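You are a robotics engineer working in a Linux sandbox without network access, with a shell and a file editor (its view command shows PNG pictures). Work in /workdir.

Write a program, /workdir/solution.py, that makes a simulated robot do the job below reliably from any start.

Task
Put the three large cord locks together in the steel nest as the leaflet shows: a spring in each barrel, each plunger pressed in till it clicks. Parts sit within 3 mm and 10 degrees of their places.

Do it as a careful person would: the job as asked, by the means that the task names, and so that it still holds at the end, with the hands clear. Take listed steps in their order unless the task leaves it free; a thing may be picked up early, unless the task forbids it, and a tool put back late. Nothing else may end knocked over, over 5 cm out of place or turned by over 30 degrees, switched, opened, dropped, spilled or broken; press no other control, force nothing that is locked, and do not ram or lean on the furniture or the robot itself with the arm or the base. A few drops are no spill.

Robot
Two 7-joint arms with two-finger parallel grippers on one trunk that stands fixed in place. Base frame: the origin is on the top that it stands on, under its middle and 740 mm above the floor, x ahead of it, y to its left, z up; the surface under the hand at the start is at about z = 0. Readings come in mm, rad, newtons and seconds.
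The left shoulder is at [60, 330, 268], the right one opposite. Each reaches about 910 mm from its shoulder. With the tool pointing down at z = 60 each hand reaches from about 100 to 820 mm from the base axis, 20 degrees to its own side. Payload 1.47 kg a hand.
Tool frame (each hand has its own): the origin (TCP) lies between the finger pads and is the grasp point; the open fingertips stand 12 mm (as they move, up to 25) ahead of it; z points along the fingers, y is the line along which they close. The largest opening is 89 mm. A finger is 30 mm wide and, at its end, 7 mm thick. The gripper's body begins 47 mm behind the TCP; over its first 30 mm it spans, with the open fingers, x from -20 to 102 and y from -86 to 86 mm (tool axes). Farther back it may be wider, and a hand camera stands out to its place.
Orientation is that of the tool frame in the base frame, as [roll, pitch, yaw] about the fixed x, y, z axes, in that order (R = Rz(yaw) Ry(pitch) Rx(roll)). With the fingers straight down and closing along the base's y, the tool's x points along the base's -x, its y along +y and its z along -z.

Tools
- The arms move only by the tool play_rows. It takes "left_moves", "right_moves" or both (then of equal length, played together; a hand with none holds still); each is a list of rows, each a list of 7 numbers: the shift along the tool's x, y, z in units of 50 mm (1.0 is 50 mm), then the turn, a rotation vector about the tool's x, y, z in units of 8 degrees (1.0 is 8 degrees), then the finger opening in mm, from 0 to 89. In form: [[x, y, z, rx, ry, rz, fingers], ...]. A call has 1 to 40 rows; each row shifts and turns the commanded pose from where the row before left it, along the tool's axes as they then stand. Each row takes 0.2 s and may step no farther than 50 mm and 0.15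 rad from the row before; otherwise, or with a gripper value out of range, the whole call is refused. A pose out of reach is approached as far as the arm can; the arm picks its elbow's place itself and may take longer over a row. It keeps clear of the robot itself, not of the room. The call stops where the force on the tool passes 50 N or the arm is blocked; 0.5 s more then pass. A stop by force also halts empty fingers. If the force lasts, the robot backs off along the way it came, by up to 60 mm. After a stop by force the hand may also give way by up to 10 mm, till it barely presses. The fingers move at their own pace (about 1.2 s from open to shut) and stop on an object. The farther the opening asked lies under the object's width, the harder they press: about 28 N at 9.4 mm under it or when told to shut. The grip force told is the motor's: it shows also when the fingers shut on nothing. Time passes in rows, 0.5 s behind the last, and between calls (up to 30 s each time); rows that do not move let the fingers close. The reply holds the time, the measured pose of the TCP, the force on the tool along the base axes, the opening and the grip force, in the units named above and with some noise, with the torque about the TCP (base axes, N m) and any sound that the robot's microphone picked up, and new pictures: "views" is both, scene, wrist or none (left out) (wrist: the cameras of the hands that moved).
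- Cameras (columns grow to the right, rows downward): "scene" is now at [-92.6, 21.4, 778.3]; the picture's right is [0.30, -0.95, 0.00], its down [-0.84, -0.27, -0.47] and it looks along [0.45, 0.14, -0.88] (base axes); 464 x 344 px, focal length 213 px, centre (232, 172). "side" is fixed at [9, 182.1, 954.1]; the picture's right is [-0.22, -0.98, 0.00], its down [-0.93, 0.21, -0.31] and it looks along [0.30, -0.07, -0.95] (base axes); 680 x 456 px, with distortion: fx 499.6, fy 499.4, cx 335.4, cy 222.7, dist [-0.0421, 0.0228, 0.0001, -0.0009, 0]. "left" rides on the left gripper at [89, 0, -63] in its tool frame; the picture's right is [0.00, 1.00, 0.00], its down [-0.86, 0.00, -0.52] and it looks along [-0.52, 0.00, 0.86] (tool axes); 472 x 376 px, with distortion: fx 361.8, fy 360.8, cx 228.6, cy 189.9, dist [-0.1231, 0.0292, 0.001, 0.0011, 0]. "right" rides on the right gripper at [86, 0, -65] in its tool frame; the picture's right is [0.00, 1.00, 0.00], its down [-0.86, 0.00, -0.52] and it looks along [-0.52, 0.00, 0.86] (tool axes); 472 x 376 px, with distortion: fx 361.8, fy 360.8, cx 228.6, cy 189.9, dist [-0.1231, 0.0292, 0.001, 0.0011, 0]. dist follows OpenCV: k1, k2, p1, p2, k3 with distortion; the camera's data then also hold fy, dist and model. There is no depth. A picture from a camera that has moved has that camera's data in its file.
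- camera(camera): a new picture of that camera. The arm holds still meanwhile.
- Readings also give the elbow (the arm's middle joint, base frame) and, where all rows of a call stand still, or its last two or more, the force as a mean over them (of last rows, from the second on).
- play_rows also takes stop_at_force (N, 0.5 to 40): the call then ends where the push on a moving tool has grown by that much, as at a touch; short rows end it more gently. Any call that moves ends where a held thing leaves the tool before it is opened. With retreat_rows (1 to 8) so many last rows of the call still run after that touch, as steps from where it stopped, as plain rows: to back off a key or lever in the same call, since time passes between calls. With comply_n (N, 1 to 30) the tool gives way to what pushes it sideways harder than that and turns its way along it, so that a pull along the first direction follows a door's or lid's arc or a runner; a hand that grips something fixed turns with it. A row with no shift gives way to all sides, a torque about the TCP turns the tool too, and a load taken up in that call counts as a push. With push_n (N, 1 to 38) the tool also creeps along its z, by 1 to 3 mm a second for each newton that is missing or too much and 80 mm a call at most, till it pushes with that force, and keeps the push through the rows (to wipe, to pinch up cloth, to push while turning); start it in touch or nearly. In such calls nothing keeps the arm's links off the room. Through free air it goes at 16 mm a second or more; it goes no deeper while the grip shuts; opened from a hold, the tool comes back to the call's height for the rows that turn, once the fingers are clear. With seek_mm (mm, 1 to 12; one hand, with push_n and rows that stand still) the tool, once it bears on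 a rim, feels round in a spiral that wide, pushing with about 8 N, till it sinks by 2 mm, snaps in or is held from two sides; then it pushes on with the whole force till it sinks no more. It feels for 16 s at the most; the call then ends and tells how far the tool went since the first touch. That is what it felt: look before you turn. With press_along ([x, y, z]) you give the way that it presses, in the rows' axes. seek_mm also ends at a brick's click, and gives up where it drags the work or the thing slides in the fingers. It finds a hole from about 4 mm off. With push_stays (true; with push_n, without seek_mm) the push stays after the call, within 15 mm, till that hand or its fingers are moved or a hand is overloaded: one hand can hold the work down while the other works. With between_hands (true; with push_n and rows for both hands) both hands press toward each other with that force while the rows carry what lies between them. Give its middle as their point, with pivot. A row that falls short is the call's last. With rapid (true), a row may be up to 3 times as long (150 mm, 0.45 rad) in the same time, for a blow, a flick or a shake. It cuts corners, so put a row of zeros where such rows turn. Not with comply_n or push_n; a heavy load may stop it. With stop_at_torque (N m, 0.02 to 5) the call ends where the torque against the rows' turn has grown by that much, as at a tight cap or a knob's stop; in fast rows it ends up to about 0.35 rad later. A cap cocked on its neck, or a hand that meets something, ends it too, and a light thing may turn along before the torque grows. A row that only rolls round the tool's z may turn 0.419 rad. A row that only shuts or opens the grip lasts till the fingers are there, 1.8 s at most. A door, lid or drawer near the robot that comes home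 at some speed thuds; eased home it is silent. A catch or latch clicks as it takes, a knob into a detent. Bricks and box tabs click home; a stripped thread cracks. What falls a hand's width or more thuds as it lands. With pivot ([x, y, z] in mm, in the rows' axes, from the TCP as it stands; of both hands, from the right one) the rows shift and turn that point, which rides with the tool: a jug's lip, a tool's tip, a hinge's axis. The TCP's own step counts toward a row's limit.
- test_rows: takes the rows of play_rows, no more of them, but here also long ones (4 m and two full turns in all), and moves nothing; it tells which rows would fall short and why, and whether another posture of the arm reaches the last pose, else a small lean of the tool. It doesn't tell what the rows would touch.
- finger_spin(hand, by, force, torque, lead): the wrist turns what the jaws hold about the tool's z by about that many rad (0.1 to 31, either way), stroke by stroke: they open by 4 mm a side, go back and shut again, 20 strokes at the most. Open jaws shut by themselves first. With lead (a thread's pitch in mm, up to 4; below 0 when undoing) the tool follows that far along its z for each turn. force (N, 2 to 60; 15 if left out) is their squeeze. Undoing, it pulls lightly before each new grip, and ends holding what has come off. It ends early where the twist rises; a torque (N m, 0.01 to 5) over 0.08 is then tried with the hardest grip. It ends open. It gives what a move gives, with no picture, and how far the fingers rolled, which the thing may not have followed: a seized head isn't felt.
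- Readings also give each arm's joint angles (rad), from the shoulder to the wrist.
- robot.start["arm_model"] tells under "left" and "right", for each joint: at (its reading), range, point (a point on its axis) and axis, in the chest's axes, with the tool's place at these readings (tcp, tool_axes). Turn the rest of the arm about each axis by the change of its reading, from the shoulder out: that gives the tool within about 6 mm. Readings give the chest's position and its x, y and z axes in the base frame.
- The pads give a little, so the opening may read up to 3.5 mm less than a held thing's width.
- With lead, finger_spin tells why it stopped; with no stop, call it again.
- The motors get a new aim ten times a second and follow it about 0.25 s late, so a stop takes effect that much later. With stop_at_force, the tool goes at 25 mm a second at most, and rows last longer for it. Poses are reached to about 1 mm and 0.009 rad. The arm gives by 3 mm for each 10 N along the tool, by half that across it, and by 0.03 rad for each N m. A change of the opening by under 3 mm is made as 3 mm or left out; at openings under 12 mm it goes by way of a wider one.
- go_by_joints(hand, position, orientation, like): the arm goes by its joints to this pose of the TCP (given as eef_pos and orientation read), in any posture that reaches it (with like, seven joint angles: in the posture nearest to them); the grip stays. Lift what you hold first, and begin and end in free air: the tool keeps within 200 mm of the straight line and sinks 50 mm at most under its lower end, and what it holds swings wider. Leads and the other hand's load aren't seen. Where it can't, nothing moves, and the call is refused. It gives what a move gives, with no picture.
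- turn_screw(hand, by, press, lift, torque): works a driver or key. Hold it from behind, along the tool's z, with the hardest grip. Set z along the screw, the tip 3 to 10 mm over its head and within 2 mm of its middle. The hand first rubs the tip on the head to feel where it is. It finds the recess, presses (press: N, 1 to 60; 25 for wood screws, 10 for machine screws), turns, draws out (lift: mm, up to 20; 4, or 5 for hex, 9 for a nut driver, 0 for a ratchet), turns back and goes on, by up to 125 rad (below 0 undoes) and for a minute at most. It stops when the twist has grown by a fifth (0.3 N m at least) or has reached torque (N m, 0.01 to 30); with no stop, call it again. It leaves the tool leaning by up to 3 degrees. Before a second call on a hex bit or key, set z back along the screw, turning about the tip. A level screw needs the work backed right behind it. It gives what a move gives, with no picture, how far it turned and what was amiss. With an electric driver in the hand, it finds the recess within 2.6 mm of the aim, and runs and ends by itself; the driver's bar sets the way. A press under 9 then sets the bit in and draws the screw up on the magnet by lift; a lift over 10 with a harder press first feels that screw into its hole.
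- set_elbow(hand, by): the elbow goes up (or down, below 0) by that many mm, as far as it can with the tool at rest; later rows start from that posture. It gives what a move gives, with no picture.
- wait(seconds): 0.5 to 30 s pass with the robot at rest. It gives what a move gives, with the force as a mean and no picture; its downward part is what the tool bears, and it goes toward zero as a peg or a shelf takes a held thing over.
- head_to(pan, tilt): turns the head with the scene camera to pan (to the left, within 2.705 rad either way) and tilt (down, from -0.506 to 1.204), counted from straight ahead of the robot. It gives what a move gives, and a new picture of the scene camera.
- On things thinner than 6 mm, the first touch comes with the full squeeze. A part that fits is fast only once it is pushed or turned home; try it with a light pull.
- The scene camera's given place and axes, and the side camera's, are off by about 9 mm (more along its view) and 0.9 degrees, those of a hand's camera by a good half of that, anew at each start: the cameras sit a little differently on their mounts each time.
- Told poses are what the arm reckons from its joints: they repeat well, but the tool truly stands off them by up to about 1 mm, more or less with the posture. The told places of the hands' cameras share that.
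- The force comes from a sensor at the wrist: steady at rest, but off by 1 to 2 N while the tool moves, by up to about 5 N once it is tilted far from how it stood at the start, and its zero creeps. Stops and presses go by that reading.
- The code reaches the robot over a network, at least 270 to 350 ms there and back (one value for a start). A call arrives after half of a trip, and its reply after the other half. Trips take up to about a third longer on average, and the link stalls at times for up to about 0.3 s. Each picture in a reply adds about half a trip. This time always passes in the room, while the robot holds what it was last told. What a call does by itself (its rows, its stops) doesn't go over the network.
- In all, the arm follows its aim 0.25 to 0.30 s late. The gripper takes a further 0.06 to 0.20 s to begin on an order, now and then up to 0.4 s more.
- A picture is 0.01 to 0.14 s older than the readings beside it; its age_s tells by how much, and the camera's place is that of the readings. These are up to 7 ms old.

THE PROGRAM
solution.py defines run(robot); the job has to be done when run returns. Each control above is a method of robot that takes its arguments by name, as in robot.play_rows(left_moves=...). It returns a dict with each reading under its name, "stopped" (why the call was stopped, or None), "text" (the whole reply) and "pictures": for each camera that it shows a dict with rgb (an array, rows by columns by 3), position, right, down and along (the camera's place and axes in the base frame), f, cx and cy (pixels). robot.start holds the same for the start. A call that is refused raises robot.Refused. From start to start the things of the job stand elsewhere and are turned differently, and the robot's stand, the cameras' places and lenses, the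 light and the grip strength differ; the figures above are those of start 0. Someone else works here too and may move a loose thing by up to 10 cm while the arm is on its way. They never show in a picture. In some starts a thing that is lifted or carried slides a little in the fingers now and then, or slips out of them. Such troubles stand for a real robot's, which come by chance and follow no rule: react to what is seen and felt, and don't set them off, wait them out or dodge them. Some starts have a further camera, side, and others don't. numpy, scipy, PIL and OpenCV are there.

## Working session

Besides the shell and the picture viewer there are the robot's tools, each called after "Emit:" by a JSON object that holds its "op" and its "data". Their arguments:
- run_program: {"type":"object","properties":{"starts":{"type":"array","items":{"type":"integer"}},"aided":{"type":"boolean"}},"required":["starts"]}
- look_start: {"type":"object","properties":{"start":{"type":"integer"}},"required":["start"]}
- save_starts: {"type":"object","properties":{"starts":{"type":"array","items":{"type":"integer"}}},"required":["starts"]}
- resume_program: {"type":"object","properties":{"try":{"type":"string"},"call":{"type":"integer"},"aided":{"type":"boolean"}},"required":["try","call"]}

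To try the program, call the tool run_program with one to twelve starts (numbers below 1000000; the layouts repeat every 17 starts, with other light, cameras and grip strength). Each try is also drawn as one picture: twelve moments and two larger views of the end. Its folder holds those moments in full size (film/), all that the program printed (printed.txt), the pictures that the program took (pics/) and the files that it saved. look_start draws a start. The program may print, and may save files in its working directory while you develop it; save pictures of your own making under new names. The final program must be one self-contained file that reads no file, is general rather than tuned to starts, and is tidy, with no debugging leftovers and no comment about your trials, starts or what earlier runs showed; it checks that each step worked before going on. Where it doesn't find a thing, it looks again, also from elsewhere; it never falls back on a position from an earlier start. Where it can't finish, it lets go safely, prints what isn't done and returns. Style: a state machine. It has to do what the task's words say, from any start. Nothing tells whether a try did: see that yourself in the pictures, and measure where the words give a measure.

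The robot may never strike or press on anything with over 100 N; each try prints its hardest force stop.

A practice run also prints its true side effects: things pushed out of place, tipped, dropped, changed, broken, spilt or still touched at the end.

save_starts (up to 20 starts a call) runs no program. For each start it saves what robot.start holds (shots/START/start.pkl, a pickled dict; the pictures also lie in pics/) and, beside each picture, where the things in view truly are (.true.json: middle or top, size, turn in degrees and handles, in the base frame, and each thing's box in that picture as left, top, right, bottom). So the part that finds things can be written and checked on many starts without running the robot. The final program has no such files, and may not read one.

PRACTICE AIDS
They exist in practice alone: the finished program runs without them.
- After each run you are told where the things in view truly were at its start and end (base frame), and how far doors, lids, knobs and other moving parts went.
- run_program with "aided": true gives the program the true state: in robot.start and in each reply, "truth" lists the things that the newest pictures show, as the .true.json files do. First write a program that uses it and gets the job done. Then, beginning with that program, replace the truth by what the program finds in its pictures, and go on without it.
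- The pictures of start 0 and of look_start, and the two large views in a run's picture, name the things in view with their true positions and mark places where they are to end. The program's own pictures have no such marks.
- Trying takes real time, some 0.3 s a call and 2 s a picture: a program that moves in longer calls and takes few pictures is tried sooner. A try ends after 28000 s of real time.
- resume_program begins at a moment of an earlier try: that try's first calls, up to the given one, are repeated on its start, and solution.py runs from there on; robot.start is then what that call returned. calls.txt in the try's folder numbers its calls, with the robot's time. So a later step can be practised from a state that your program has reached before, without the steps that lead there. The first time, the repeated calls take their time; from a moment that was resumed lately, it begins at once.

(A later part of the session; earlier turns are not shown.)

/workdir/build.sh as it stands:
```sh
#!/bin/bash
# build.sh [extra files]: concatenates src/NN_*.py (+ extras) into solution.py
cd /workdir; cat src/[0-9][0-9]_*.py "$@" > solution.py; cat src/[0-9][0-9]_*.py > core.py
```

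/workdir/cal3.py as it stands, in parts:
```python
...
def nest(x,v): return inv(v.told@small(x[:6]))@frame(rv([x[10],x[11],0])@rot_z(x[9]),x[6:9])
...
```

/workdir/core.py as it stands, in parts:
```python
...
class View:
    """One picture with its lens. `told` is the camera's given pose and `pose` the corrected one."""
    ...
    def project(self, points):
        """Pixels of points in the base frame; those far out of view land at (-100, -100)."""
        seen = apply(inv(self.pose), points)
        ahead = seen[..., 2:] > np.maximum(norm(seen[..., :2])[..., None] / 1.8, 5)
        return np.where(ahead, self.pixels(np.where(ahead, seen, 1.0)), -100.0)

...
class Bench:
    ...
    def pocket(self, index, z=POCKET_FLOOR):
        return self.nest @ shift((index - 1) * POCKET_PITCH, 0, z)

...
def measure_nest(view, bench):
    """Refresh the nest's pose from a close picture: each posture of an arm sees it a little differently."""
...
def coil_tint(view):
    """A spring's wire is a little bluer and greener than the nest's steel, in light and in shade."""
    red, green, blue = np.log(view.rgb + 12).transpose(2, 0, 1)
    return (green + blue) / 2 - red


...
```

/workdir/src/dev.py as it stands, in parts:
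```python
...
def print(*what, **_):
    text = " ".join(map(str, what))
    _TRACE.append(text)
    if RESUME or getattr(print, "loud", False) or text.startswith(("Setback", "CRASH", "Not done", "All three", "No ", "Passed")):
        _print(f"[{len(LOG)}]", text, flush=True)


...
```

```bash
cd /workdir && cat src/80_job.py
```

```text
# ---------------------------------------------------------------- the job

PATIENCE = 14          # setbacks and detours allowed between two finished steps
MOST_STATES = 220      # states allowed between two finished steps
MOST_PRESS = 43.0      # N


class Job:
    """The state machine: each state is a method that returns the next one."""

    def __init__(self, robot):
        self.robot, readings = robot, dict(robot.start)
        self.hands = left, right = [Hand(robot, side, readings) for side in SIDES]
        left.other, right.other = right, left
        self.bench = self.planner = self.plan = self.release = self.pocket = None
        self.active, self.surveyed = right, False
        self.wanted, self.lost = BARREL, None    # the kind of part needed next; where one went missing
        self.clicked = set()
        self.troubles = self.states = self.refusals = 0
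        self.looked = []

    def run(self):
        state = self.locate
        while state:
            self.states += 1
            try:
                state = state()
            except Setback as trouble:
                print(f"Setback in {state.__name__}: {trouble}")
                self.count_trouble()
                state = self.recover
            if state and (self.troubles > PATIENCE or self.states > MOST_STATES):
                state = self.give_up

    # ---- helpers

    def count_trouble(self):
        self.troubles += 1
        if self.planner:
            self.planner.doubt = 0.6 * (self.troubles - 1)

    def step_done(self):
        self.troubles = self.states = self.planner.doubt = 0
        self.looked = []

    def park(self, hand):
        if np.abs(hand.q - hand.rest_posture).max() > 0.15:
            hand.travel(hand.rest_posture, self.bench.boxes())

    def bring(self, hand, q):
        """Take a hand to a posture, with the other one out of the way."""
        self.park(hand.other)
        self.active = hand
        hand.travel(q, self.bench.boxes())

    def look_at(self, point, distance, tilts, hands=None, yaw_cost=lambda yaw: 0.0, opening=None):
        """Take a picture of a point with whichever hand and heading suit best, at the first tilt that is in reach."""
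        worlds = {hand: hand.obstacles(self.bench.boxes(), hand.other.rest_posture) for hand in hands or self.hands}
        for tilt in np.radians(tilts):
            options = []
            for hand, yaw in itertools.product(worlds, np.radians(np.arange(0, 360, 30))):
                pose = hand.viewing_pose(point, distance, yaw_of(self.bench.nest) + yaw, tilt)
                if tool_room(pose, tool_spheres(max(hand.opening, opening or 0), hand.load), worlds[hand]) > TRAVEL_MARGIN:
                    q, cost = hand.posture_for([pose], worlds[hand])
                    options.append((cost + yaw_cost(yaw) + 0.7 * (hand is not self.active) + self.planner.whim(), hand, q))
            cost, hand, q = min(options, key=lambda option: option[0], default=(np.inf, None, None))
            if np.isfinite(cost):
                self.bring(hand, q)
                if opening is not None:
                    hand.set_fingers(opening)
                return hand.look()
        raise Setback(f"no hand can look at ({point[0]:.0f}, {point[1]:.0f})")

    def hover_at(self, poses, height, opening):
        """Bring the handiest hand over whichever of the poses suits best; gives the hand and that pose."""
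        options = []
        for hand, pose in itertools.product(self.hands, poses):
            obstacles = hand.obstacles(self.bench.boxes(), hand.other.rest_posture)
            if tool_room(pose, tool_spheres(opening)[:len(PALM_SPHERES)], obstacles) > 5:
                q, cost = hand.posture_for([raised(pose, height), raised(pose, -10)], obstacles)
                options.append((cost + 1.5 * (hand is not self.active) + self.planner.whim(), hand, pose, q))
        cost, hand, pose, q = min(options, key=lambda option: option[0], default=(np.inf, None, None, None))
        if not np.isfinite(cost):
            raise Setback("no hand can reach over the pocket")
        self.bring(hand, q)
        hand.set_fingers(opening)
        return hand, pose

    def choose_rest_posture(self, hand):
        """A posture away from the nest and on the arm's own side."""
        obstacles, options = Obstacles([*self.bench.boxes(), hand.other.foot]), []
        for radius, heading, height, turn in itertools.product(
                (240, 330), np.radians(np.arange(-100, 101, 20)), (350, 480), (-1.5, 1.5)):
            place = hand.arm.shoulder * [1, 1, 0] + [radius * math.cos(heading), radius * math.sin(heading), height]
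            pose = frame(tool_turn(heading + turn), place)
            cost = (0.015 * max(560 - norm(place - self.bench.nest[:3, 3]), 0) + 0.5 * abs(heading)
                    + 0.01 * max(330 - place[1] * np.sign(hand.arm.shoulder[1]), 0))
            if tool_room(pose, tool_spheres(FULL_OPENING), obstacles) > 20:
                q, more = hand.posture_for([pose], obstacles)
                options.append((cost + more, q))
        cost, q = min(options, key=lambda option: option[0], default=(np.inf, None))
        return q if np.isfinite(cost) else hand.q

    def head_view(self, picture):
        view = View(picture)
        view.robot_solids = [s[:3] + s[3] * BALL for hand in self.hands for s in hand.body(hand.q)]
        view.robot_solids += [box.corners for box in TRUNK[:2]]
        return view

    # ---- getting to know the bench

    def locate(self):
        """Find the nest and the table's edges roughly, from the head; on a second try from three headings."""
        if self.troubles:
            views = [self.head_view(self.active.call("head_to", pan=pan, tilt=1.0)["pictures"]["scene"])
                     for pan in (-0.6, 0.6, 0.0)]
        else:
            views = [self.head_view(self.robot.start["pictures"]["scene"])]
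        found = [nest for score, nest in find_nest(views, shift(350), 600, 4) if score > 0.2]
        if not found:
            raise Setback("the head does not see the nest")
        nest = found[self.troubles // 2 % len(found)]
        self.bench = Bench(nest, table_extent(views, nest))
        self.planner = Planner(self.bench, self.hands)
        for hand in self.hands:
            if hand.pose[2, 3] < 340:
                hand.move(raised(hand.aim, 350 - hand.pose[2, 3]))
        for hand in self.hands:
            hand.rest_posture = self.choose_rest_posture(hand)
        return self.survey

    def survey(self):
        """Look down on the bench with the hands' cameras, and align those cameras."""
        bench = self.bench
        views = [self.look_at(apply(bench.nest, (x, 15, 0)), 420, (0, 15), yaw_cost=lambda yaw: 4 * abs(math.cos(yaw)),
                              opening=FULL_OPENING) for x in (-240, 0, 240)]
        score, bench.nest = find_nest(views[1:2], bench.nest, 140, 1.5)[0]
        bench.leaflet = fit_leaflet(views, bench.nest)
        if score < 0.6 or bench.leaflet is None:
            raise Setback("the nest or the leaflet does not show")
        close = []
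        for hand in (self.active, self.active.other):
            middle = bench.pocket(1, NEST_TOP)[:3, 3]
            first = self.look_at(middle, 220, (5, 15), [hand], lambda yaw: 2 * abs(math.cos(yaw)), FULL_OPENING)
            heading = yaw_of(first.tool) - yaw_of(bench.nest) + np.pi
            second = self.look_at(middle, 190, (31, 20), [hand], lambda yaw: 2 * abs(math.cos(yaw - heading)), 24)
            bench.nest = calibrate(hand, [first, second], bench.nest)
            close += [first, second]
        bench.leaflet = fit_leaflet(views, bench.nest)
        for view in views + close:
            bench.scan(view)
        bench.crowded = {pocket for pocket in range(3) for view in close[::2] if find_ring(view, bench, pocket)[0] > RING_SEEN}
        self.surveyed = True
        self.step_done()
        return self.choose

    def places_to_look(self):
        """Points, with the distance to look from, where the wanted part may be; the likeliest come first."""
        bench = self.bench
        alike = [part for part in bench.loose if (part.shape is SPRING) == (self.wanted is SPRING)]
        yield from ((part.middle, 190) for part in alike if part.shape is self.wanted or part.seen_from > 300)
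        yield from ((place, 190) for place in sorted(bench.puzzles, key=lambda p: norm(p - bench.nest[:3, 3]))[:6])
        for distance, across, along in ((400, (-150, 150, -450, 450), (-150, 60, -300)),
                                        (210, (-100, 100, -290, 290), (0, 130, -130))):
            spots = apply(bench.nest, corners(across, along, [0]))
            yield from ((spot, distance) for spot in spots[np.argsort(norm(spots - bench.nest[:3, 3]))])

    def search(self):
        """Look at one more place for the wanted part."""
        for point, distance in self.places_to_look():
            if all(norm(point - other) > 0.2 * distance or before != distance for other, before in self.looked):
                self.looked.append((point, distance))
                try:
                    self.bench.scan(self.look_at(point, distance, (0, 20, 40), opening=FULL_OPENING))
                except Setback as trouble:
                    print(f"Passed over in search: {trouble}")
                return self.choose
        print(f"No {self.wanted.name} that can be taken was found.")
        return self.give_up

    # ---- moving the parts

    def choose(self):
        """Pick the next part and its pocket, in the leaflet's order."""
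        bench = self.bench
        if bench.crowded:
            return self.clear_pocket
        for self.wanted, self.pocket in itertools.product(LEAFLET_ORDER, range(3)):
            if self.wanted not in bench.stacks[self.pocket]:
                parts = sorted((part for part in bench.loose if part.shape is self.wanted),
                               key=lambda part: norm(part.middle - bench.nest[:3, 3]) + 100 * self.planner.whim())
                self.plan = self.planner.plan(parts, self.pocket, lambda hand, grasp: 0.7 * (hand is not self.active))
                return self.approach if self.plan else self.search
            if self.wanted is PLUNGER and self.pocket not in self.clicked:
                return self.press
        return self.finish

    def clear_pocket(self):
        """See whether a spring stands in a pocket. It cannot be pinched there, so one finger has to tip it out."""
        bench, pocket = self.bench, min(self.bench.crowded)
        mouth = bench.pocket(pocket, NEST_TOP)
        yaws = yaw_of(bench.nest) + np.radians([90, -90])
        hand, pose = self.hover_at([corner_pose(mouth @ shift(-24), yaw, 48) for yaw in yaws], 22, 48)
        view = hand.look()
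        bench.scan(view)
        seen, offset = find_ring(view, bench, pocket)
        print("ring", seen, offset)  # DEBUG
        if seen < RING_SEEN:
            bench.crowded.remove(pocket)
            return self.choose
        way = 1 if offset[0] > 0 else -1
        along, across, _ = way * offset
        # The other finger hangs in the next pocket or past the nest's end.
        opening = POCKET_PITCH - 2.5 if 0 <= pocket + way < 3 else POCKET_PITCH + 6
        mouth, yaw = bench.pocket(pocket, NEST_TOP) @ planar(0, 0, np.pi * (way < 0)), yaw_of(pose) + np.pi

        def tip_at(u, v, z):
            return corner_pose(mouth @ shift(u, v, z), yaw, opening)

        entry, depth = min(along - 5, -0.5), min(8.4, 9.2 - abs(across))
        hand.set_fingers(opening)
        hand.move(tip_at(entry, across, 4))
        hand.feel(tip_at(entry, across, -min(depth, 1.5 * entry + 8.7)), 3, 1)
        hand.glide(tip_at(-0.5, across, -depth), 1)
        hand.feel(tip_at(5, across, -depth), 4, 0.8)
        wall = (mouth[:3, :3].T @ (hand.pose - tip_at(0, 0, 0))[:3, 3])[0]
        print("wall", mouth[:3, :3].T @ (hand.pose - tip_at(0, 0, 0))[:3, 3], hand.force)  # DEBUG
        if along > 4.5 and abs(across) < 1.0:
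            for u, z, slant in FLIP_PATH:
                press = FLIP_PRESS * np.array([math.cos(rad(slant)), 0, -math.sin(rad(slant))])
                hand.glide(tip_at(*(press + [u + wall - FLIP_PATH[0][0], across, z])), 1)
                print("flip", mouth[:3, :3].T @ (hand.pose - tip_at(0, 0, 0))[:3, 3], mouth[:3, :3].T @ hand.force)  # DEBUG
            hand.glide(raised(hand.aim, 4), 0.8)
        else:
            hand.glide(tip_at(wall + 1.5, across, -depth))
            hand.glide(tip_at(wall + 1.5, -across, -depth), 1)
            print("rolled", mouth[:3, :3].T @ (hand.pose - tip_at(0, 0, 0))[:3, 3], mouth[:3, :3].T @ hand.force)  # DEBUG
            hand.glide(tip_at(wall - 1.5, -across, -depth), 1)
        hand.move(hover(hand.aim, NEST_TOP + 22), 5)
        self.count_trouble()
        return self.clear_pocket

    def approach(self):
        """Hover over the part and look at it from close by."""
        plan, bench = self.plan, self.bench
        hand, grasp = plan.hand, plan.grasp
        obstacles = hand.obstacles(bench.boxes(without=plan.part), hand.other.rest_posture)
        q, _ = self.planner.descent(hand, grasp.entry, hover_over(plan.part, grasp), grasp.opening, obstacles)
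        if q is None:
            raise Setback(f"the {plan.part} is out of reach")
        self.bring(hand, q)
        hand.set_fingers(grasp.opening)
        bench.scan(hand.look())
        part = min(bench.loose, key=lambda part: norm(part.middle - plan.part.middle), default=None)
        if not part or part.shape is not plan.part.shape or norm(part.middle - plan.part.middle) > 25:
            self.lost = plan.part.middle
            raise Setback(f"the {plan.part} is no longer there")
        if part is plan.part:
            bench.scan(self.look_at(part.middle, 170, (10, 25, 40), [hand], opening=FULL_OPENING))
            part = min(bench.loose, key=lambda part: norm(part.middle - plan.part.middle), default=None)
            if not part or part is plan.part or part.shape is not plan.part.shape:
                bench.loose = [other for other in bench.loose if other is not plan.part]
                raise Setback(f"the {plan.part} does not show clearly")

        def bias(_, other):
            return 4 * gap_between(other.pose, grasp.pose)[1]

        if plan.target.resting:
            self.plan = self.planner.best(part, lambda _: [plan.target], [hand], part, bias)
        else:
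            self.plan = self.planner.direct(part, self.pocket, [hand], part, bias)
        if not self.plan or self.plan.cost > plan.cost + 3:
            self.count_trouble()
            return self.choose
        return self.take

    def take(self):
        """Come down on the part, pinch it and lift it."""
        plan, bench = self.plan, self.bench
        hand, part, grasp = plan.hand, plan.part, plan.grasp
        above = hover_over(part, grasp)
        obstacles = hand.obstacles(bench.boxes(without=part))
        distance, angle = gap_between(hand.aim, above)
        if distance > 20 or angle > 0.35 or not hand.can_glide(hand.q, [above, grasp.entry], obstacles):
            self.bring(hand, self.planner.descent(hand, grasp.entry, above, grasp.opening, obstacles)[0])
        hand.set_fingers(grasp.opening)
        hand.move(above)
        self.lost = part.middle
        if hand.feel(raised(grasp.entry, 2.5 if part.lying else 0), 4, 3):
            raise Setback(f"the fingers met something on their way down to the {part}")
        lift = 0.0
        if part.lying:
            if hand.feel(raised(grasp.entry, -3), 2.5, 0.8):
                lift = hand.aim[2, 3] + 0.9 - grasp.entry[2, 3]
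            hand.move(raised(grasp.entry, lift))
        if gap_between(grasp.entry, grasp.pose)[0] > 0:
            hand.move(raised(grasp.pose, lift), 1.5)
        hand.set_fingers(0)
        print("grip", hand.opening, round(lift, 1), (inv(grasp.pose) @ hand.pose)[:3, 3], hand.force)  # DEBUG
        if not grasp.width - 3.5 < hand.opening < grasp.width + 1.5:
            raise Setback(f"the fingers did not close on the {part}")
        hand.load = Load(part.shape, centre_in_jaws(inv(hand.pose) @ raised(part.pose, lift), part.shape), grasp.width)
        bench.loose.remove(part)
        self.refusals = 0
        hand.move(carrying_hover(hand.aim, hand.load, part.spot[2, 3] + HOVER_OVER_TABLE), 15)
        return self.carry

    def carry(self):
        """Take the part over its target and check how it sits in the fingers."""
        plan, bench = self.plan, self.bench
        hand = plan.hand
        release, q, _ = self.planner.landing(hand, hand.load, plan.target, hand.obstacles(bench.boxes(), hand.other.rest_posture))
        if q is None:
            self.refusals += 2
            raise Setback(f"the {hand.load.shape.name} cannot be brought to its place")
        self.bring(hand, q)
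        view, before = hand.look(), bench.nest
        hand.check_load()
        if plan.target.resting:
            bench.scan(view)
            if any(norm((part.middle - release[:3, 3])[:2]) < 45 for part in bench.loose):
                self.refusals += 2
                raise Setback("the place on the table is taken")
            self.release = release
            return self.set_down
        in_tool, match = measure_load(view, hand.load, () if hand.load.shape is SPRING else bench.dark_solids())
        print("load", round(match, 2), (in_tool - hand.load.in_tool)[:3, 3], np.degrees(to_rotvec(in_tool[:3, :3] @ hand.load.in_tool[:3, :3].T)), hand.opening)  # DEBUG
        hand.load.in_tool = in_tool
        measure_nest(view, bench)
        print("nest", (inv(before) @ bench.nest)[:3, 3])  # DEBUG
        moved = bench.nest @ inv(before)
        plan.target.poses, self.release = [moved @ pose for pose in plan.target.poses], moved @ release
        return self.insert

    def let_go(self, hand, level):
        hand.set_fingers(hand.load.width + OPEN_TO_LEAVE)
        hand.load = self.lost = None
        hand.move(raised(hand.aim, 14), 7)
        hand.move(hover(hand.aim, level))

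    def set_down(self):
        """Lower the part till it meets the table, and let go."""
        hand = self.plan.hand
        goal = self.release @ inv(hand.load.in_tool)
        hand.move(raised(goal, 12), 15)
        hand.feel(raised(goal, -4), 2.5, 1.0)
        print("set down at", (hand.pose - goal)[:3, 3])  # DEBUG
        hand.check_load()
        self.let_go(hand, HOVER_OVER_TABLE)
        self.bench.loose.append(replace(self.plan.target.resting))
        self.count_trouble()
        return self.choose

    def insert(self):
        """Lower the part into its pocket or barrel, giving way to the chamfers, and let go."""
        bench, hand = self.bench, self.plan.hand
        shape = hand.load.shape
        goal = self.release @ inv(hand.load.in_tool)
        foot = apply(inv(bench.nest) @ self.release, np.vstack(shape.solids))[:, 2].min()
        depth = (NEST_TOP if shape is BARREL else MOUTH) - foot
        hand.move(raised(goal, depth + 8), 15)
        hand.idle_force = hand.force
        for _ in range(5):
            blocked = hand.feel(raised(goal, -2 if foot < POCKET_FLOOR + 1 else 0), 3, 1.2)
            hand.check_load()
            short = hand.pose[2, 3] - goal[2, 3]
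            print("insert", blocked, (inv(bench.nest)[:3, :3] @ (hand.pose - goal)[:3, 3]), hand.force)  # DEBUG
            if not blocked or short < 1.2:
                break
            stop = hand.aim
            hand.glide(raised(stop, -3))
            aside = shift(*np.clip(0.4 * (hand.force - hand.idle_force)[:2], -1, 1))
            print("   leaned", (inv(bench.nest)[:3, :3] @ (hand.pose - goal)[:3, 3]), inv(bench.nest)[:3, :3] @ (hand.force - hand.idle_force))  # DEBUG
            goal = aside @ goal
            hand.glide(aside @ raised(stop, hand.pose[2, 3] - stop[2, 3] + 0.5))
        if short > 1.2 and depth - short < 0.55 * depth + 1:
            self.refusals += 1
            raise Setback(f"the {shape.name} does not go in")
        hand.look()  # DEBUG
        self.let_go(hand, HOVER_OVER_NEST)
        bench.stacks[self.pocket][shape] = shift((self.pocket - 1) * POCKET_PITCH, 0, SEATS[shape])
        return self.check_seat

    def check_seat(self):
        """See that the part just let go sits at its place; where the picture leaves a doubt, feel for its top."""
        bench, stack = self.bench, self.bench.stacks[self.pocket]
        shape = PLUNGER if PLUNGER in stack else BARREL
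        view = self.active.look()
        bench.scan(view)
        high, match = measure_seat(view, bench, self.pocket, shape)
        print("seat", round(high, 1), round(match, 2))  # DEBUG
        if shape is BARREL and (match < 0.55 or abs(high) > 1.5):
            _, top, _ = self.bear_down(MOUTH, 7.0)
            if abs(top - MOUTH) > 1.8:
                stack.clear()
                self.lost = bench.pocket(self.pocket)[:3, 3]
                raise Setback(f"the barrel does not sit in pocket {self.pocket + 1}")
        self.step_done()
        return self.choose

    def bear_down(self, level, most):
        """Press with shut fingertips on a top expected at a level, till it clicks or takes `most` newtons.

        Gives the top's level at the first touch and at the end, and whether a click was heard.
        """
        bench = self.bench
        top = bench.pocket(self.pocket, level + FINGER_ROUNDING)[:3, 3]
        yaws = yaw_of(bench.nest) + np.radians([0, 90, 180, 270])
        hand, pose = self.hover_at([pinch_pose(top, yaw, 0, 0, 0) for yaw in yaws], 32, 0)
        before = bench.nest
        measure_nest(hand.look(), bench)
        pose = bench.nest @ inv(before) @ pose
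        hand.move(raised(pose, 15))
        hand.idle_force, click = hand.force, False
        touched = hand.feel(raised(pose, -7), 2.5, 1.2)
        first = hand.pose[2, 3] - pose[2, 3] + level
        for _ in range(16 if touched else 0):
            missing = most - (hand.force - hand.idle_force)[2]
            if click or missing < 0:
                break
            reply = hand.lean(min(3.5, 0.8 + missing / 3.3), pose[:2, 3])
            print("   lean", (hand.pose - pose)[:3, 3], hand.force - hand.idle_force, reply.get("heard"))  # DEBUG
            click = any(word in str(reply.get("heard")) for word in ("snap", "click"))
            if reply["stopped"]:
                break
        last = hand.pose[2, 3] - pose[2, 3] + level
        hand.glide(between(hand.aim, raised(pose, last - level + 3), 1), 4)
        hand.move(raised(pose, 32))
        print("pressed", round(first, 1), round(last, 1), click)  # DEBUG
        return first, last, click

    def press(self):
        """Press the plunger till it clicks."""
        level = SEATS[PLUNGER] + PLUNGER.height
        _, _, click = self.bear_down(level, MOST_PRESS)
        if not click:
            raise Setback(f"the plunger in pocket {self.pocket + 1} did not click")
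        self.clicked.add(self.pocket)
        self.step_done()
        return self.choose

    # ---- troubles and endings

    def recover(self):
        """Get the hand clear, and go on with what it holds or look for what was lost."""
        if not self.surveyed:
            return self.locate
        hand = self.active
        if hand.load and hand.opening < hand.load.width - 4.5:
            hand.load, self.lost = None, hand.pose[:3, 3] * [1, 1, 0]
        if not hand.load and hand.grip == 0 and hand.opening > 1:
            hand.set_fingers(min(hand.opening + OPEN_TO_LEAVE, FULL_OPENING))
        clear = carrying_hover(hand.aim, hand.load, HOVER_OVER_NEST) if hand.load else hover(hand.aim, HOVER_OVER_NEST)
        hand.move(clear, 10)
        if hand.load:
            if self.refusals >= 2:
                self.plan.target, self.refusals = self.planner.put_aside(hand), 0
                if not self.plan.target:
                    return self.give_up
            return self.carry
        if self.lost is not None:
            place, self.lost = self.lost, None
            self.bench.scan(self.look_at(place, 330, (0, 20, 40), opening=FULL_OPENING))
        return self.choose

    def finish(self):
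        """Take the hands away."""
        for hand in self.hands:
            self.park(hand)
        print("All three cord locks are together.")

    def give_up(self):
        """Put down what is held, take the hands away and tell what is left to do."""
        hand = self.active
        try:
            if hand.load:
                self.plan.target = self.planner.put_aside(hand) or self.plan.target
                if self.plan.target and self.plan.target.resting:
                    self.carry()()
            if self.bench:
                for hand in self.hands:
                    self.park(hand)
        except Setback as trouble:
            print(f"Setback in give_up: {trouble}")
        for pocket in range(3):
            stack = self.bench.stacks[pocket] if self.bench else {}
            missing = [f"no {shape.name}" for shape in LEAFLET_ORDER if shape not in stack]
            if pocket not in self.clicked:
                print(f"Not done: cord lock {pocket + 1} has {', '.join(missing) or 'not clicked'}.")


def centre_in_jaws(in_tool, shape):
    """A pinched part's pose in the tool frame, once the pads have centred it and squared it to themselves."""
    turn, middle = in_tool[:3, :3], apply(in_tool, UP * shape.height / 2)
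    if abs(turn[1, 2]) < 0.5:
        turn = from_rotvec(np.cross(unit([0, 1, 0] - turn[:, 2] * turn[1, 2]), [0, 1, 0])) @ turn
    return frame(turn, middle * [1, 0, 1] - turn[:, 2] * shape.height / 2)


def run(robot):
    Job(robot).run()
```

```bash
cd /workdir && cat src/h6.py src/dev.py ed.py
```

```text
print.loud = False
Job.choose = lambda self: self.clear_pocket if self.bench.crowded else None
PATIENCE = 12
WALL_FRICTION = rad(22)
FLIP_FORCE = 4.0


def flip_path(depth):
    lever = SPRING.width / math.cos(WALL_FRICTION)
    rise = SPRING.width * math.tan(WALL_FRICTION)
    stations = np.array([(10.45, rise - depth, 0), (10.45, -3, 0), (10.45, -3, 45), (13.45, 0, 45), (13.45, 0, 90), (22.5, 0, 90)])
    run = np.r_[0, np.cumsum(norm(np.diff(stations, axis=0) * [1, 1, rad(lever)]))]
    for at in np.linspace(0, run[-1], round(run[-1] / 1.3)):
        u, z, tilt = (np.interp(at, run, column) for column in stations.T)
        push = rot_y(rad(tilt) - WALL_FRICTION)[:, 0]
        yield np.array([u, 0, z]) - lever * push, push, tilt


def spring_truth(hand, mouth):
    things = hand.readings.get("truth") or []
    t = min((t for t in things if "spring" in t["name"]), key=lambda t: norm(np.array(t["centre"]) - mouth[:3, 3]), default=None)
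    return t and (apply(inv(mouth), t["centre"]).round(1).tolist(), t["tilt"], round(np.degrees(wrap(rad(t["yaw"]) - yaw_of(mouth)))))


def clear_pocket(self):
    bench, pocket = self.bench, min(self.bench.crowded)
    mouth = bench.pocket(pocket, NEST_TOP)
    yaws = yaw_of(bench.nest) + np.radians([90, -90])
    hand, pose = self.hover_at([corner_pose(mouth @ shift(-24), yaw, 48) for yaw in yaws], 22, 48)
    view = hand.look()
    bench.scan(view)
    seen, offset = find_ring(view, bench, pocket)
    print("ring", hand.side, round(seen, 3), offset, spring_truth(hand, bench.pocket(pocket, NEST_TOP)))
    if seen < RING_SEEN:
        bench.crowded.remove(pocket)
        _print("rounds", self.troubles, spring_truth(hand, bench.pocket(pocket, NEST_TOP)))
        return self.choose
    way = 1 if offset[0] > 0 else -1
    along, across, _ = way * offset
    opening = POCKET_PITCH - 2.5 if 0 <= pocket + way < 3 else POCKET_PITCH + 6
    mouth, yaw = bench.pocket(pocket, NEST_TOP) @ planar(0, 0, np.pi * (way < 0)), yaw_of(pose) + np.pi

    def tip_at(u, v, z):
        return corner_pose(mouth @ shift(u, v, z), yaw, opening)

    def place():
        return apply(inv(mouth) @ hand.pose @ inv(tip_at(0, 0, 0)) @ mouth, np.zeros(3))

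    def force():
        return mouth[:3, :3].T @ (hand.force - hand.idle_force)

    entry, depth = min(along - 5, -0.5), 9.2 - abs(across)
    hand.set_fingers(opening)
    hand.move(tip_at(entry, across, 4))
    hand.call("wait", seconds=0.5)
    hand.idle_force = hand.force
    hand.feel(tip_at(entry, across, -min(depth, 1.5 * entry + 9.5)), 3, 1)
    hand.glide(tip_at(-0.5, across, -depth), 1)
    give = mouth[:3, :3].T @ hand.arm.give(hand.q, mouth[:3, 3]) @ mouth[:3, :3]
    trim = apply(inv(mouth) @ hand.aim @ inv(tip_at(0, 0, 0)) @ mouth, np.zeros(3)) - place() + give @ force()
    print("in", place(), force(), trim)

    def step(goal, push, strength=FLIP_FORCE):
        nonlocal trim
        hand.glide(tip_at(*(goal + strength * give @ push + trim)), 1)
        miss, pressed = goal - place(), -force() @ push
        trim += 0.5 * (miss - miss @ push * push) + 0.4 * (strength - pressed) * give @ push
        return pressed

    ahead = np.array([1.0, 0, 0])
    for _ in range(4):
        if step(np.array([2.65 - 0.1 * across ** 2, across, -depth]), ahead, 3) > 2:
            break
    print("wall", place(), force(), spring_truth(hand, mouth))
    if along > 4.5 and abs(across) < 1.1:
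        path = list(flip_path(depth))
        side, worst = across, 0
        for k, (goal, push, tilt) in enumerate(path + path[-2::-1]):
            back = k >= len(path)
            if back:
                push = rot_y(2 * WALL_FRICTION * (tilt in (0, 45, 90))) @ push
            goal = goal + [0, side, 0]
            pressed = step(goal, push)
            slant = force()[1] / max(pressed, 2.5)
            if tilt > 80:
                side -= np.clip(1.5 * slant, -0.5, 0.5)
            if back and tilt < 85:
                side = 0.7 * side
            worst = max(worst, abs(slant))
            if not back:
                print("flip", round(tilt), goal, place() - goal, force(), trim, spring_truth(hand, mouth))
            if k == len(path) - 1:
                _print("END", round(across, 2), round(worst, 2), round(pressed, 1), spring_truth(hand, mouth))
                if self.troubles >= 7:
                    break
            if pressed < 0.7 and k > 2:
                _print("LOST", k, len(path), spring_truth(hand, mouth))
                break
        hand.glide(raised(hand.aim, 6), 0.8)
    else:
        for v in np.linspace(across, -across, 2 + int(abs(across)))[1:]:
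            step(np.array([2.65, v, -depth]), ahead, 3)
        print("rolled", place(), force(), spring_truth(hand, mouth))
        hand.glide(tip_at(0.5, -across, -depth), 1)
    hand.move(hover(hand.aim, NEST_TOP + 22), 5)
    self.troubles += 1
    return self.clear_pocket


Job.clear_pocket = clear_pocket
_trace("clear_pocket")


# ================= development only
import pickle, time, os, traceback, io
_run = run
LOG, SNAPS = [], {}
RESUME = None    # (run folder, call)
HOOK = None      # an experiment to run in place of the resumed state


class Recorder:
    def __init__(self, robot):
        self._robot, self.start, self.Refused = robot, robot.start, robot.Refused

    def __getattr__(self, name):
        def call(**arguments):
            try:
                reply = getattr(self._robot, name)(**arguments)
            except self.Refused as refusal:
                LOG.append((name, arguments, str(refusal)))
                raise
            LOG.append((name, arguments, reply))
            if reply.get("stopped") and "changed by as much" not in reply["stopped"]:
                print(f"   [call {len(LOG)} stopped: {reply['stopped']}]")
            if reply.get("heard"):
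                print(f"   [call {len(LOG)} heard: {reply['heard']}]")
            return reply
        return call


class _Saver(pickle.Pickler):
    def persistent_id(self, obj):
        if isinstance(obj, Recorder):
            return "@robot"
        if isinstance(obj, Shape):
            return obj.name.upper()
        if isinstance(obj, type) and globals().get(obj.__name__) is obj and obj.__module__ == Job.__module__:
            return obj.__name__
        if isinstance(obj, np.ndarray) and obj.ndim == 3 and obj.shape[0] > 100:
            return "@none"


def _load(data, robot):
    loader = pickle.Unpickler(io.BytesIO(data))
    loader.persistent_load = lambda key: {"@robot": robot, "@none": None}[key] if key[0] == "@" else globals()[key]
    return loader.load()


def _trace(name):
    inner = getattr(Job, name)

    def state(self):
        plan = self.plan
        buffer = io.BytesIO()
        _Saver(buffer).dump(self)
        SNAPS.setdefault(len(LOG), (name, buffer.getvalue()))
        what = (f" {plan.hand.side} {plan.part} cost {plan.cost:.1f}/{plan.grasp.cost:.1f} tilt {np.degrees(np.arccos(-plan.grasp.pose[2, 2])):.0f}"
                f"{' STAGED' * bool(plan.target.resting)} pocket {self.pocket}") if name == "approach" else ""
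        if name != "choose":
            print(f"== {name} call {len(LOG)} t={self.hands[0].readings['time_s']:.0f}{what}", flush=True)
        following = inner(self)
        if name == "survey":
            print("   loose:", "; ".join(map(str, self.bench.loose)), "puzzles", np.round(self.bench.puzzles).tolist())
        return following
    state.__name__ = name
    setattr(Job, name, state)


for _name in ("locate survey choose approach take carry set_down insert check_seat press search recover finish inspect "
              "clear_pocket give_up").split():
    if hasattr(Job, _name):
        _trace(_name)


_print = print
_TRACE = []


def print(*what, **_):
    text = " ".join(map(str, what))
    _TRACE.append(text)
    if RESUME or getattr(print, "loud", False) or text.startswith(("Setback", "CRASH", "Not done", "All three", "No ", "Passed")):
        _print(f"[{len(LOG)}]", text, flush=True)


def run(robot):
    print.loud = getattr(robot, "replay", False) is True
    np.set_printoptions(precision=2, suppress=True, linewidth=160)
    recorder, start = Recorder(robot), robot.start
    try:
        if RESUME:
            folder = "/workdir/runs/" + RESUME[0]
            start, old = pickle.load(open(folder + "/log.pkl", "rb"))
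            LOG.extend(old[:RESUME[1]])
            name, data = pickle.load(open(folder + "/snaps.pkl", "rb"))[RESUME[1]]
            job = _load(data, recorder)
            if HOOK:
                name = HOOK(job)
            if name:
                job.locate = getattr(job, name)
                job.run()
        else:
            _run(recorder)
    except Exception:
        print("CRASH", traceback.format_exc())
    finally:
        if getattr(robot, "replay", False) is not True:
            pickle.dump((start, LOG), open("log.pkl", "wb"))
            open("trace.txt", "w").write("\n".join(_TRACE) + "\n")
            pickle.dump(SNAPS, open("snaps.pkl", "wb"))
def sub(path, old, new, count=1):
    path = path if '/' in path or path.endswith('.py') else next(p for p in __import__('glob').glob('src/'+path+'*'))
    s=open(path).read()
    assert old in s, (path, old)
    open(path,'w').write(s.replace(old,new,count))
def cut(path, begin, end, new):
    path = path if '/' in path or path.endswith('.py') else next(p for p in __import__('glob').glob('src/'+path+'*'))
    s=open(path).read()
    i=s.index(begin); j=s.index(end,i) if end else len(s)
    open(path,'w').write(s[:i]+new+s[j:])
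```

```bash
cd /workdir && cat showlog.py; ls runs | tail -30; python3 - <<'E'
import pickle, numpy as np
np.set_printoptions(precision=2, suppress=True, linewidth=160)
start, log = pickle.load(open('runs/030_start35/log.pkl','rb'))
for k,(n,a,r) in enumerate(log):
    if n=='go_by_joints':
        print(k, a['hand'], np.array(a['position']), np.array(a['orientation']), np.array(a['like']), r if isinstance(r,str) else (np.array(r[a['hand']+'_joint angles']), r['time_s']))
    elif not isinstance(r,str): print(k,n, np.array(r['right_joint angles']) if 'right_joint angles' in r else '', np.array(r.get('left_eef_pos')))
    if k>32: break
E
```

```text
"""showlog.py RUN first last [full]"""
import sys,pickle,glob,numpy as np
np.set_printoptions(precision=2,suppress=True,linewidth=200)
run=sorted(glob.glob(f'runs/{sys.argv[1]}*'))[0]
start,log=pickle.load(open(run+'/log.pkl','rb'))
lo,hi=int(sys.argv[2]),int(sys.argv[3])
known=('time_s','left_','right_','chest','head pan','left joints','right joints')
for i,(n,a,r) in enumerate(log,1):
    if lo<=i<=hi:
        if isinstance(r,str): print(i,n,'REFUSED',r); continue
        if n=='camera': print(i,n,a); continue
        side=a.get('hand') or ('left' if 'left_moves' in a else 'right')
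        opts={k:v for k,v in a.items() if 'moves' not in k and k not in('like','position','orientation','hand')}
        rows=a.get(side+'_moves')
        extra=[l for l in r['text'].split('\n') if not l.startswith(known)]
        print(i,n,side,len(rows) if rows else '',opts,'t=%.1f'%r['time_s'],r[side+'_eef_pos'],'F',r[side+'_force'],'w',r[side+'_gripper_width'],r['stopped'],extra)
015_start14
016_start1
016_start14
017_start14
018_start14
019_start14
020_start14
021_start14
022_start14
023_start14
024_start14
025_start14
026_start14
027_start14
028_start1
029_start1
030_start1
030_start14
030_start18
030_start31
030_start35
030_start48
031_start1
031_start14
031_start18
031_start31
032_start1
032_start14
032_start18
032_start31
0 play_rows [ 1.42 -0.63 -0.85  2.01 -0.46  1.58 -2.46] [435.5 156.4 349.6]
1 left [390.27 329.99 350.  ] [-3.14  0.   -1.64] [-0.05 -0.5   0.04  2.16  0.02  1.48 -1.66] (array([-0.04, -0.5 ,  0.03,  2.16,  0.02,  1.48, -1.65]), 4.7)
2 right [328.28  67.35 320.93] [-3.14 -0.54 -3.11] [ 0.74  0.33  0.05  1.38  0.36  1.83 -2.36] (array([ 0.7 ,  0.33,  0.1 ,  1.38,  0.35,  1.83, -2.35]), 7.2)
3 camera  None
4 right [ 336.65 -172.5   320.93] [ 3.14 -0.54 -3.11] [ 1.28 -0.18 -0.83  1.9   0.1   1.85 -2.68] (array([ 1.23, -0.17, -0.79,  1.91,  0.11,  1.85, -2.69]), 10.0)
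5 camera  None
6 right [ 265.71 -418.31  320.93] [-3.14 -0.54  0.03] [-0.81 -1.37 -0.    2.79  0.4   1.36 -0.86] (array([-0.78, -1.37, -0.02,  2.79,  0.38,  1.35, -0.83]), 14.0)
7 camera  None
8 right [ 287.88 -171.06  143.94] [ 3.14 -0.46 -3.11] [ 1.23 -0.26 -0.75  2.49  0.04  1.25 -2.66] (array([ 1.19, -0.25, -0.71,  2.49,  0.05,  1.25, -2.67]), 18.6)
9 camera  None
10 right [ 259.62 -160.5   118.41] [ 3.14 -0.    1.61] [ 0.65 -0.59  0.06  2.9   0.05  0.82 -0.94] (array([ 0.65, -0.59,  0.06,  2.9 ,  0.04,  0.82, -0.94]), 22.3)
11 play_rows [ 0.65 -0.58  0.06  2.9   0.04  0.82 -0.94] [390.1 329.9 350.1]
12 camera  None
13 right [ 370.23 -442.88  480.  ] [ 3.14 -0.    1.29] [-0.21 -0.37 -0.1   1.66 -0.04  1.84 -1.6 ] (array([-0.21, -0.36, -0.09,  1.66, -0.03,  1.84, -1.61]), 28.1)
14 left [ 288.07 -175.29  142.68] [ 3.14 -0.46 -3.14] [ 0.96  0.55  0.05  1.54  0.37  1.32 -2.28] (array([ 0.92,  0.56,  0.1 ,  1.54,  0.34,  1.31, -2.26]), 30.6)
15 camera  None
16 left [ 258.43 -185.95  117.78] [ 3.14 -0.   -1.57] [ 1.24  0.39 -0.04  1.85  0.02  0.89 -0.38] (array([ 1.23,  0.39, -0.03,  1.85,  0.02,  0.89, -0.38]), 34.4)
17 play_rows [-0.21 -0.36 -0.09  1.66 -0.03  1.84 -1.61] [ 258.4 -185.7  117.7]
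18 camera  None
19 left [439.51  70.12 260.46] [ 3.13 -0.01 -1.61] [ 0.59 -0.05  0.    2.01  0.02  1.19 -1.02] (array([ 0.69, -0.05, -0.1 ,  2.  ,  0.02,  1.19, -1.02]), 44.3)
20 left [390.27 329.99 350.  ] [-3.14  0.   -1.64] [-0.05 -0.5   0.04  2.16  0.02  1.48 -1.66] (array([-0.04, -0.5 ,  0.04,  2.16,  0.02,  1.48, -1.66]), 46.9)
21 right [419.37 -35.56 356.02] [-3.13 -0.81  0.73] [-0.3  -0.84  0.79  2.46  1.17  0.75 -0.87] (array([-0.26, -0.81,  0.77,  2.46,  1.13,  0.71, -0.84]), 49.8)
22 right [337.15  -5.72 162.9 ] [-2.91 -0.72  0.26] [-0.21 -0.72  1.4   2.68  1.76  0.23 -0.67] (array([-0.21, -0.72,  1.41,  2.68,  1.76,  0.21, -0.67]), 51.8)
23 right [ 252.45 -173.74   67.68] [ 3.14 -0.79 -0.  ] [-0.17 -0.64  2.03  2.91  2.39 -0.26 -0.5 ] it found no way there; nothing moved
24 play_rows [-0.15 -0.72  1.32  2.7   1.61  0.22 -0.56] [391.  328.9 350.1]
25 right [ 252.45 -173.74   67.68] [ 3.14 -0.79 -0.  ] [-0.17 -0.64  2.03  2.91  2.39 -0.26 -0.5 ] it found no way there; nothing moved
26 play_rows [-0.1  -0.76  1.25  2.71  1.48  0.26 -0.45] [391.  328.9 350.1]
27 right [ 252.45 -173.74   67.68] [ 3.14 -0.79 -0.  ] [-0.17 -0.64  2.03  2.91  2.39 -0.26 -0.5 ] it found no way there; nothing moved
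28 play_rows [-0.07 -0.81  1.19  2.72  1.39  0.33 -0.37] [391.  328.9 350.1]
29 right [ 252.45 -173.74   67.68] [ 3.14 -0.79 -0.  ] [-0.17 -0.64  2.03  2.91  2.39 -0.26 -0.5 ] it found no way there; nothing moved
30 play_rows [-0.06 -0.86  1.14  2.72  1.31  0.39 -0.31] [391.  328.9 350.1]
31 right [ 252.45 -173.74   67.68] [ 3.14 -0.79 -0.  ] [-0.17 -0.64  2.03  2.91  2.39 -0.26 -0.5 ] it found no way there; nothing moved
32 play_rows [-0.05 -0.9   1.09  2.71  1.24  0.44 -0.27] [391.  328.9 350.2]
33 right [ 252.45 -173.74   67.68] [ 3.14 -0.79 -0.  ] [-0.17 -0.64  2.03  2.91  2.39 -0.26 -0.5 ] it found no way there; nothing moved
```

```bash
cd /workdir && cat pics.py t13.py replay.py; python3 - <<'E'
import pickle, numpy as np, glob
for run in ['029_start1','030_start1','030_start14','030_start31','030_start48','031_start1','031_start18','031_start31','032_start1','032_start14','032_start18','032_start31','027_start14']:
    start, log = pickle.load(open(f'runs/{run}/log.pkl','rb'))
    cams=[k+1 for k,(n,a,r) in enumerate(log) if n=='camera']
    last=log[cams[-1]-1][2]
    tr=[(t['name'],np.round(t['centre'],1).tolist(),t.get('tilt')) for t in (last.get('truth') or []) if 'spring' in t['name']]
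    print(run,len(log),cams[-6:],tr)
E
```

```text
"""pics.py RUN first last [scale cols [x0 y0 x1 y1]]: plain pictures of a log"""
import sys,pickle,glob,numpy as np,cv2
run=sorted(glob.glob(f'runs/{sys.argv[1]}*'))[0]
start,log=pickle.load(open(run+'/log.pkl','rb'))
lo,hi=int(sys.argv[2]),int(sys.argv[3]); K=float(sys.argv[4]) if len(sys.argv)>4 else 1; C=int(sys.argv[5]) if len(sys.argv)>5 else 4
box=list(map(int,sys.argv[6:10])) or [0,0,472,376]
ims=[]
for i,(n,a,r) in enumerate(log,1):
    if lo<=i<=hi and n=='camera':
        im=np.ascontiguousarray(list(r['pictures'].values())[0]['rgb'][box[1]:box[3],box[0]:box[2],::-1]).astype(np.uint8)
        im=cv2.resize(im,None,fx=K,fy=K,interpolation=cv2.INTER_CUBIC); cv2.putText(im,str(i),(3,15),0,0.5,(0,0,255),1); ims.append(im)
while len(ims)%C: ims.append(ims[0]*0)
cv2.imwrite('v/m.png',np.vstack([np.hstack(ims[i:i+C]) for i in range(0,len(ims),C)]))
import sys,pickle,glob,io,numpy as np,importlib.util
spec=importlib.util.spec_from_file_location('sol','solution.py'); S=importlib.util.module_from_spec(spec); sys.modules['sol']=S; spec.loader.exec_module(S)
np.set_printoptions(precision=2,suppress=True,linewidth=200)
import cv2
ims=[]
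for run in sys.argv[1:]:
    run=sorted(glob.glob('runs/'+run+'*'))[0]
    start,log=pickle.load(open(run+'/log.pkl','rb'))
    snaps=pickle.load(open((run if not run.startswith(('runs/018','runs/019','runs/026','runs/027')) else 'runs/016_start14')+'/snaps.pkl','rb'))
    k=min(k for k,(n,d) in snaps.items() if n=='choose')
    class U(pickle.Unpickler):
        def find_class(s,m,n): return getattr(S,n) if not m.startswith(('numpy','builtins','scipy','copyreg','_')) else super().find_class(m,n)
        def persistent_load(s,key): return None if key[0]=='@' else getattr(S,key)
    job=U(io.BytesIO(snaps[k][1])).load()
    for i,(n,a,r) in enumerate(log[:k+(15 if run.startswith(('runs/018','runs/019','runs/026','runs/027')) else 0)],1):
        if n=='camera':
            h=job.hands[a['camera']=='right']; v=S.View(r['pictures'][a['camera']],h)
            out=[]
            for p in range(3):
                c=job.bench.pocket(p,20)[:3,3]; d=v.pose[:3,3]-c
                if S.norm(d)<300 and v.shows(c[None],30).all():
                    S.measure_nest(v,job.bench)
                    s,o=S.find_ring(v,job.bench,p); out.append(f'{s:.3f} {o[:2]} ({np.degrees(np.arccos(S.unit(d)[2])):.0f})')
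            if out: print(run,i,' | '.join(out))
"""replay.py RUN [first last [scale cols]]: reruns solution.py on a recorded try, draws each picture with the bench overlay."""
import sys,pickle,glob,os,numpy as np,importlib.util
from viz import *
run=sorted(glob.glob(f'runs/{sys.argv[1]}*'))[0]
src=os.environ.get('SRC','solution.py')
spec=importlib.util.spec_from_file_location('sol',src); S=importlib.util.module_from_spec(spec); sys.modules['sol']=S; spec.loader.exec_module(S)
start,log=pickle.load(open(run+'/log.pkl','rb'))
lo,hi=(int(sys.argv[2]),int(sys.argv[3])) if len(sys.argv)>3 else (0,9999)
K=float(sys.argv[4]) if len(sys.argv)>4 else 1; COLS=int(sys.argv[5]) if len(sys.argv)>5 else 4
class End(BaseException): pass
class Fake:
    replay=True
    class Refused(Exception): pass
    def __init__(s): s.start=start; s.i=0
    def __getattr__(s,name):
        def call(**a):
            flush()
            if s.i>=len(log) or s.i>hi: raise End
            n,b,r=log[s.i]
            if n!=name: print('DIVERGED at',s.i+1,n,name); raise End
            s.i+=1
            if isinstance(r,str): raise s.Refused(r)
            return r
        return call
F=Fake(); ims=[]; pend=[]; J=[]
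look=S.Hand.look
def look2(self):
    v=look(self); pend.append((F.i,v)); return v
S.Hand.look=look2
init=S.Job.__init__
def init2(self,r): init(self,r); J.append(self)
S.Job.__init__=init2
def flush(force=False):
    if J and J[0].bench is not None and (force or J[0].bench.loose or any(J[0].bench.stacks)):
        for i,v in pend:
            if lo<=i<=hi:
                if v.hand.load and v.load_solids: v.load_solids=v.hand.load.shape.at(v.tool@v.hand.load.in_tool)
                ims.append(draw_bench(v,J[0].bench,vars(S),K,f'{i} {v.hand.side}'))
        pend.clear()
try: S.run(F)
except End: pass
flush(True)
if ims: sheet(ims,COLS); print(len(ims),'pictures')
029_start1 227 [147, 161, 181, 195, 207, 227] []
030_start1 176 [79, 92, 105, 134, 147, 176] [('large lock spring', [259.0, -156.0, 24.0], 90)]
030_start14 108 [21, 25, 37, 65, 78, 108] [('large lock spring', [288.0, -138.0, 7.0], 0), ('large lock spring', [399.0, -167.0, 24.0], 90), ('large lock spring', [467.0, -130.0, 7.0], 0)]
030_start31 64 [13, 17, 20, 24, 36, 64] [('large lock spring', [288.0, -138.0, 7.0], 0), ('large lock spring', [420.0, -189.0, 24.0], 90), ('large lock spring', [467.0, -130.0, 7.0], 0)]
030_start48 64 [14, 17, 20, 24, 36, 64] [('large lock spring', [288.0, -138.0, 7.0], 0), ('large lock spring', [412.0, -197.0, 24.0], 90), ('large lock spring', [467.0, -130.0, 7.0], 0)]
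031_start1 189 [89, 102, 115, 145, 158, 189] [('large lock spring', [259.0, -160.0, 24.0], 90)]
031_start18 157 [37, 50, 101, 114, 127, 157] [('large lock spring', [278.0, -190.0, 24.0], 90)]
031_start31 183 [36, 76, 89, 139, 152, 183] [('large lock spring', [288.0, -138.0, 7.0], 0), ('large lock spring', [395.0, -171.0, 24.0], 90), ('large lock spring', [467.0, -130.0, 7.0], 0)]
032_start1 266 [106, 162, 174, 218, 232, 266] [('large lock spring', [258.0, -191.0, 24.0], 90)]
032_start14 79 [14, 18, 21, 25, 36, 79] [('large lock spring', [288.0, -138.0, 7.0], 0), ('large lock spring', [406.0, -182.0, 10.0], 90), ('large lock spring', [467.0, -130.0, 7.0], 0)]
032_start18 270 [105, 159, 172, 194, 240, 270] [('large lock spring', [302.0, -231.0, 4.0], 90)]
032_start31 88 [13, 17, 20, 24, 36, 88] [('large lock spring', [288.0, -138.0, 7.0], 0), ('large lock spring', [431.0, -116.0, 4.0], 90), ('large lock spring', [467.0, -130.0, 7.0], 0)]
027_start14 61 [51, 53, 55, 57, 59, 61] [('large lock spring', [288.0, -138.0, 7.0], 0), ('large lock spring', [416.0, -197.0, 24.0], 90), ('large lock spring', [467.0, -130.0, 7.0], 0)]
```

```bash
cd /workdir && cat > nestset.py <<'E'
"""Loads (job, view, truth) samples of pictures with a spring lying on the nest."""
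import sys,pickle,glob,io,numpy as np,importlib.util,os
spec=importlib.util.spec_from_file_location('sol',os.environ.get('SRC','core.py')); S=importlib.util.module_from_spec(spec); sys.modules['sol']=S; spec.loader.exec_module(S)
np.set_printoptions(precision=2,suppress=True,linewidth=200)
def load_job(run,k=None):
    snaps=pickle.load(open(run+'/snaps.pkl','rb'))
    k=k or min(k for k,(n,d) in snaps.items() if n in('choose','clear_pocket'))
    class U(pickle.Unpickler):
        def find_class(s,m,n): return getattr(S,n) if not m.startswith(('numpy','builtins','scipy','copyreg','_')) else super().find_class(m,n)
        def persistent_load(s,key): return None if key[0]=='@' else getattr(S,key)
    return U(io.BytesIO(snaps[k][1])).load()
def view_of(job,log,i):
    n,a,r=log[i-1]
    h=job.hands[a['camera']=='right']
    for n2,a2,r2 in log[:i]:
        if not isinstance(r2,str): h.readings.update(r2)
    return S.View(r['pictures'][a['camera']],h)
def samples(runs=('029_start1','030_start1','030_start14','030_start31','030_start48','031_start1','031_start18','031_start31','032_start1')):
    for run in runs:
        start,log=pickle.load(open(f'runs/{run}/log.pkl','rb'))
        job=load_job('runs/'+('016_start1' if run.startswith('029') else run))
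        i=max(k+1 for k,(n,a,r) in enumerate(log) if n=='camera')
        v=view_of(job,log,i)
        yield run,job,v,[t for t in (log[i-1][2].get('truth') or []) if 'spring' in t['name'] and t['tilt']>45]
E
./build.sh; python3 - <<'E'
from nestset import *
import cv2
ims=[]
for run,job,v,tr in samples():
    S.measure_nest(v,job.bench)
    c=v.project(np.array(tr[0]['centre']) if tr else job.bench.pocket(1,20)[:3,3]).astype(int)
    x0,y0=np.clip(c[0]-70,0,472-140),np.clip(c[1]-50,0,376-100)
    rgb=v.rgb[y0:y0+100,x0:x0+140,::-1].astype(np.uint8)
    t=S.coil_tint(v)[y0:y0+100,x0:x0+140]
    t=cv2.cvtColor(np.clip((t-np.median(t))*600+100,0,255).astype(np.uint8),cv2.COLOR_GRAY2BGR)
    im=cv2.resize(np.hstack([rgb,t]),None,fx=2.2,fy=2.2,interpolation=cv2.INTER_CUBIC); cv2.putText(im,run,(3,15),0,0.5,(0,0,255),1); ims.append(im)
while len(ims)%2: ims.append(ims[0]*0)
cv2.imwrite('v/m.png',np.vstack([np.hstack(ims[i:i+2]) for i in range(0,len(ims),2)]))
E
```

```text
(no output)
```

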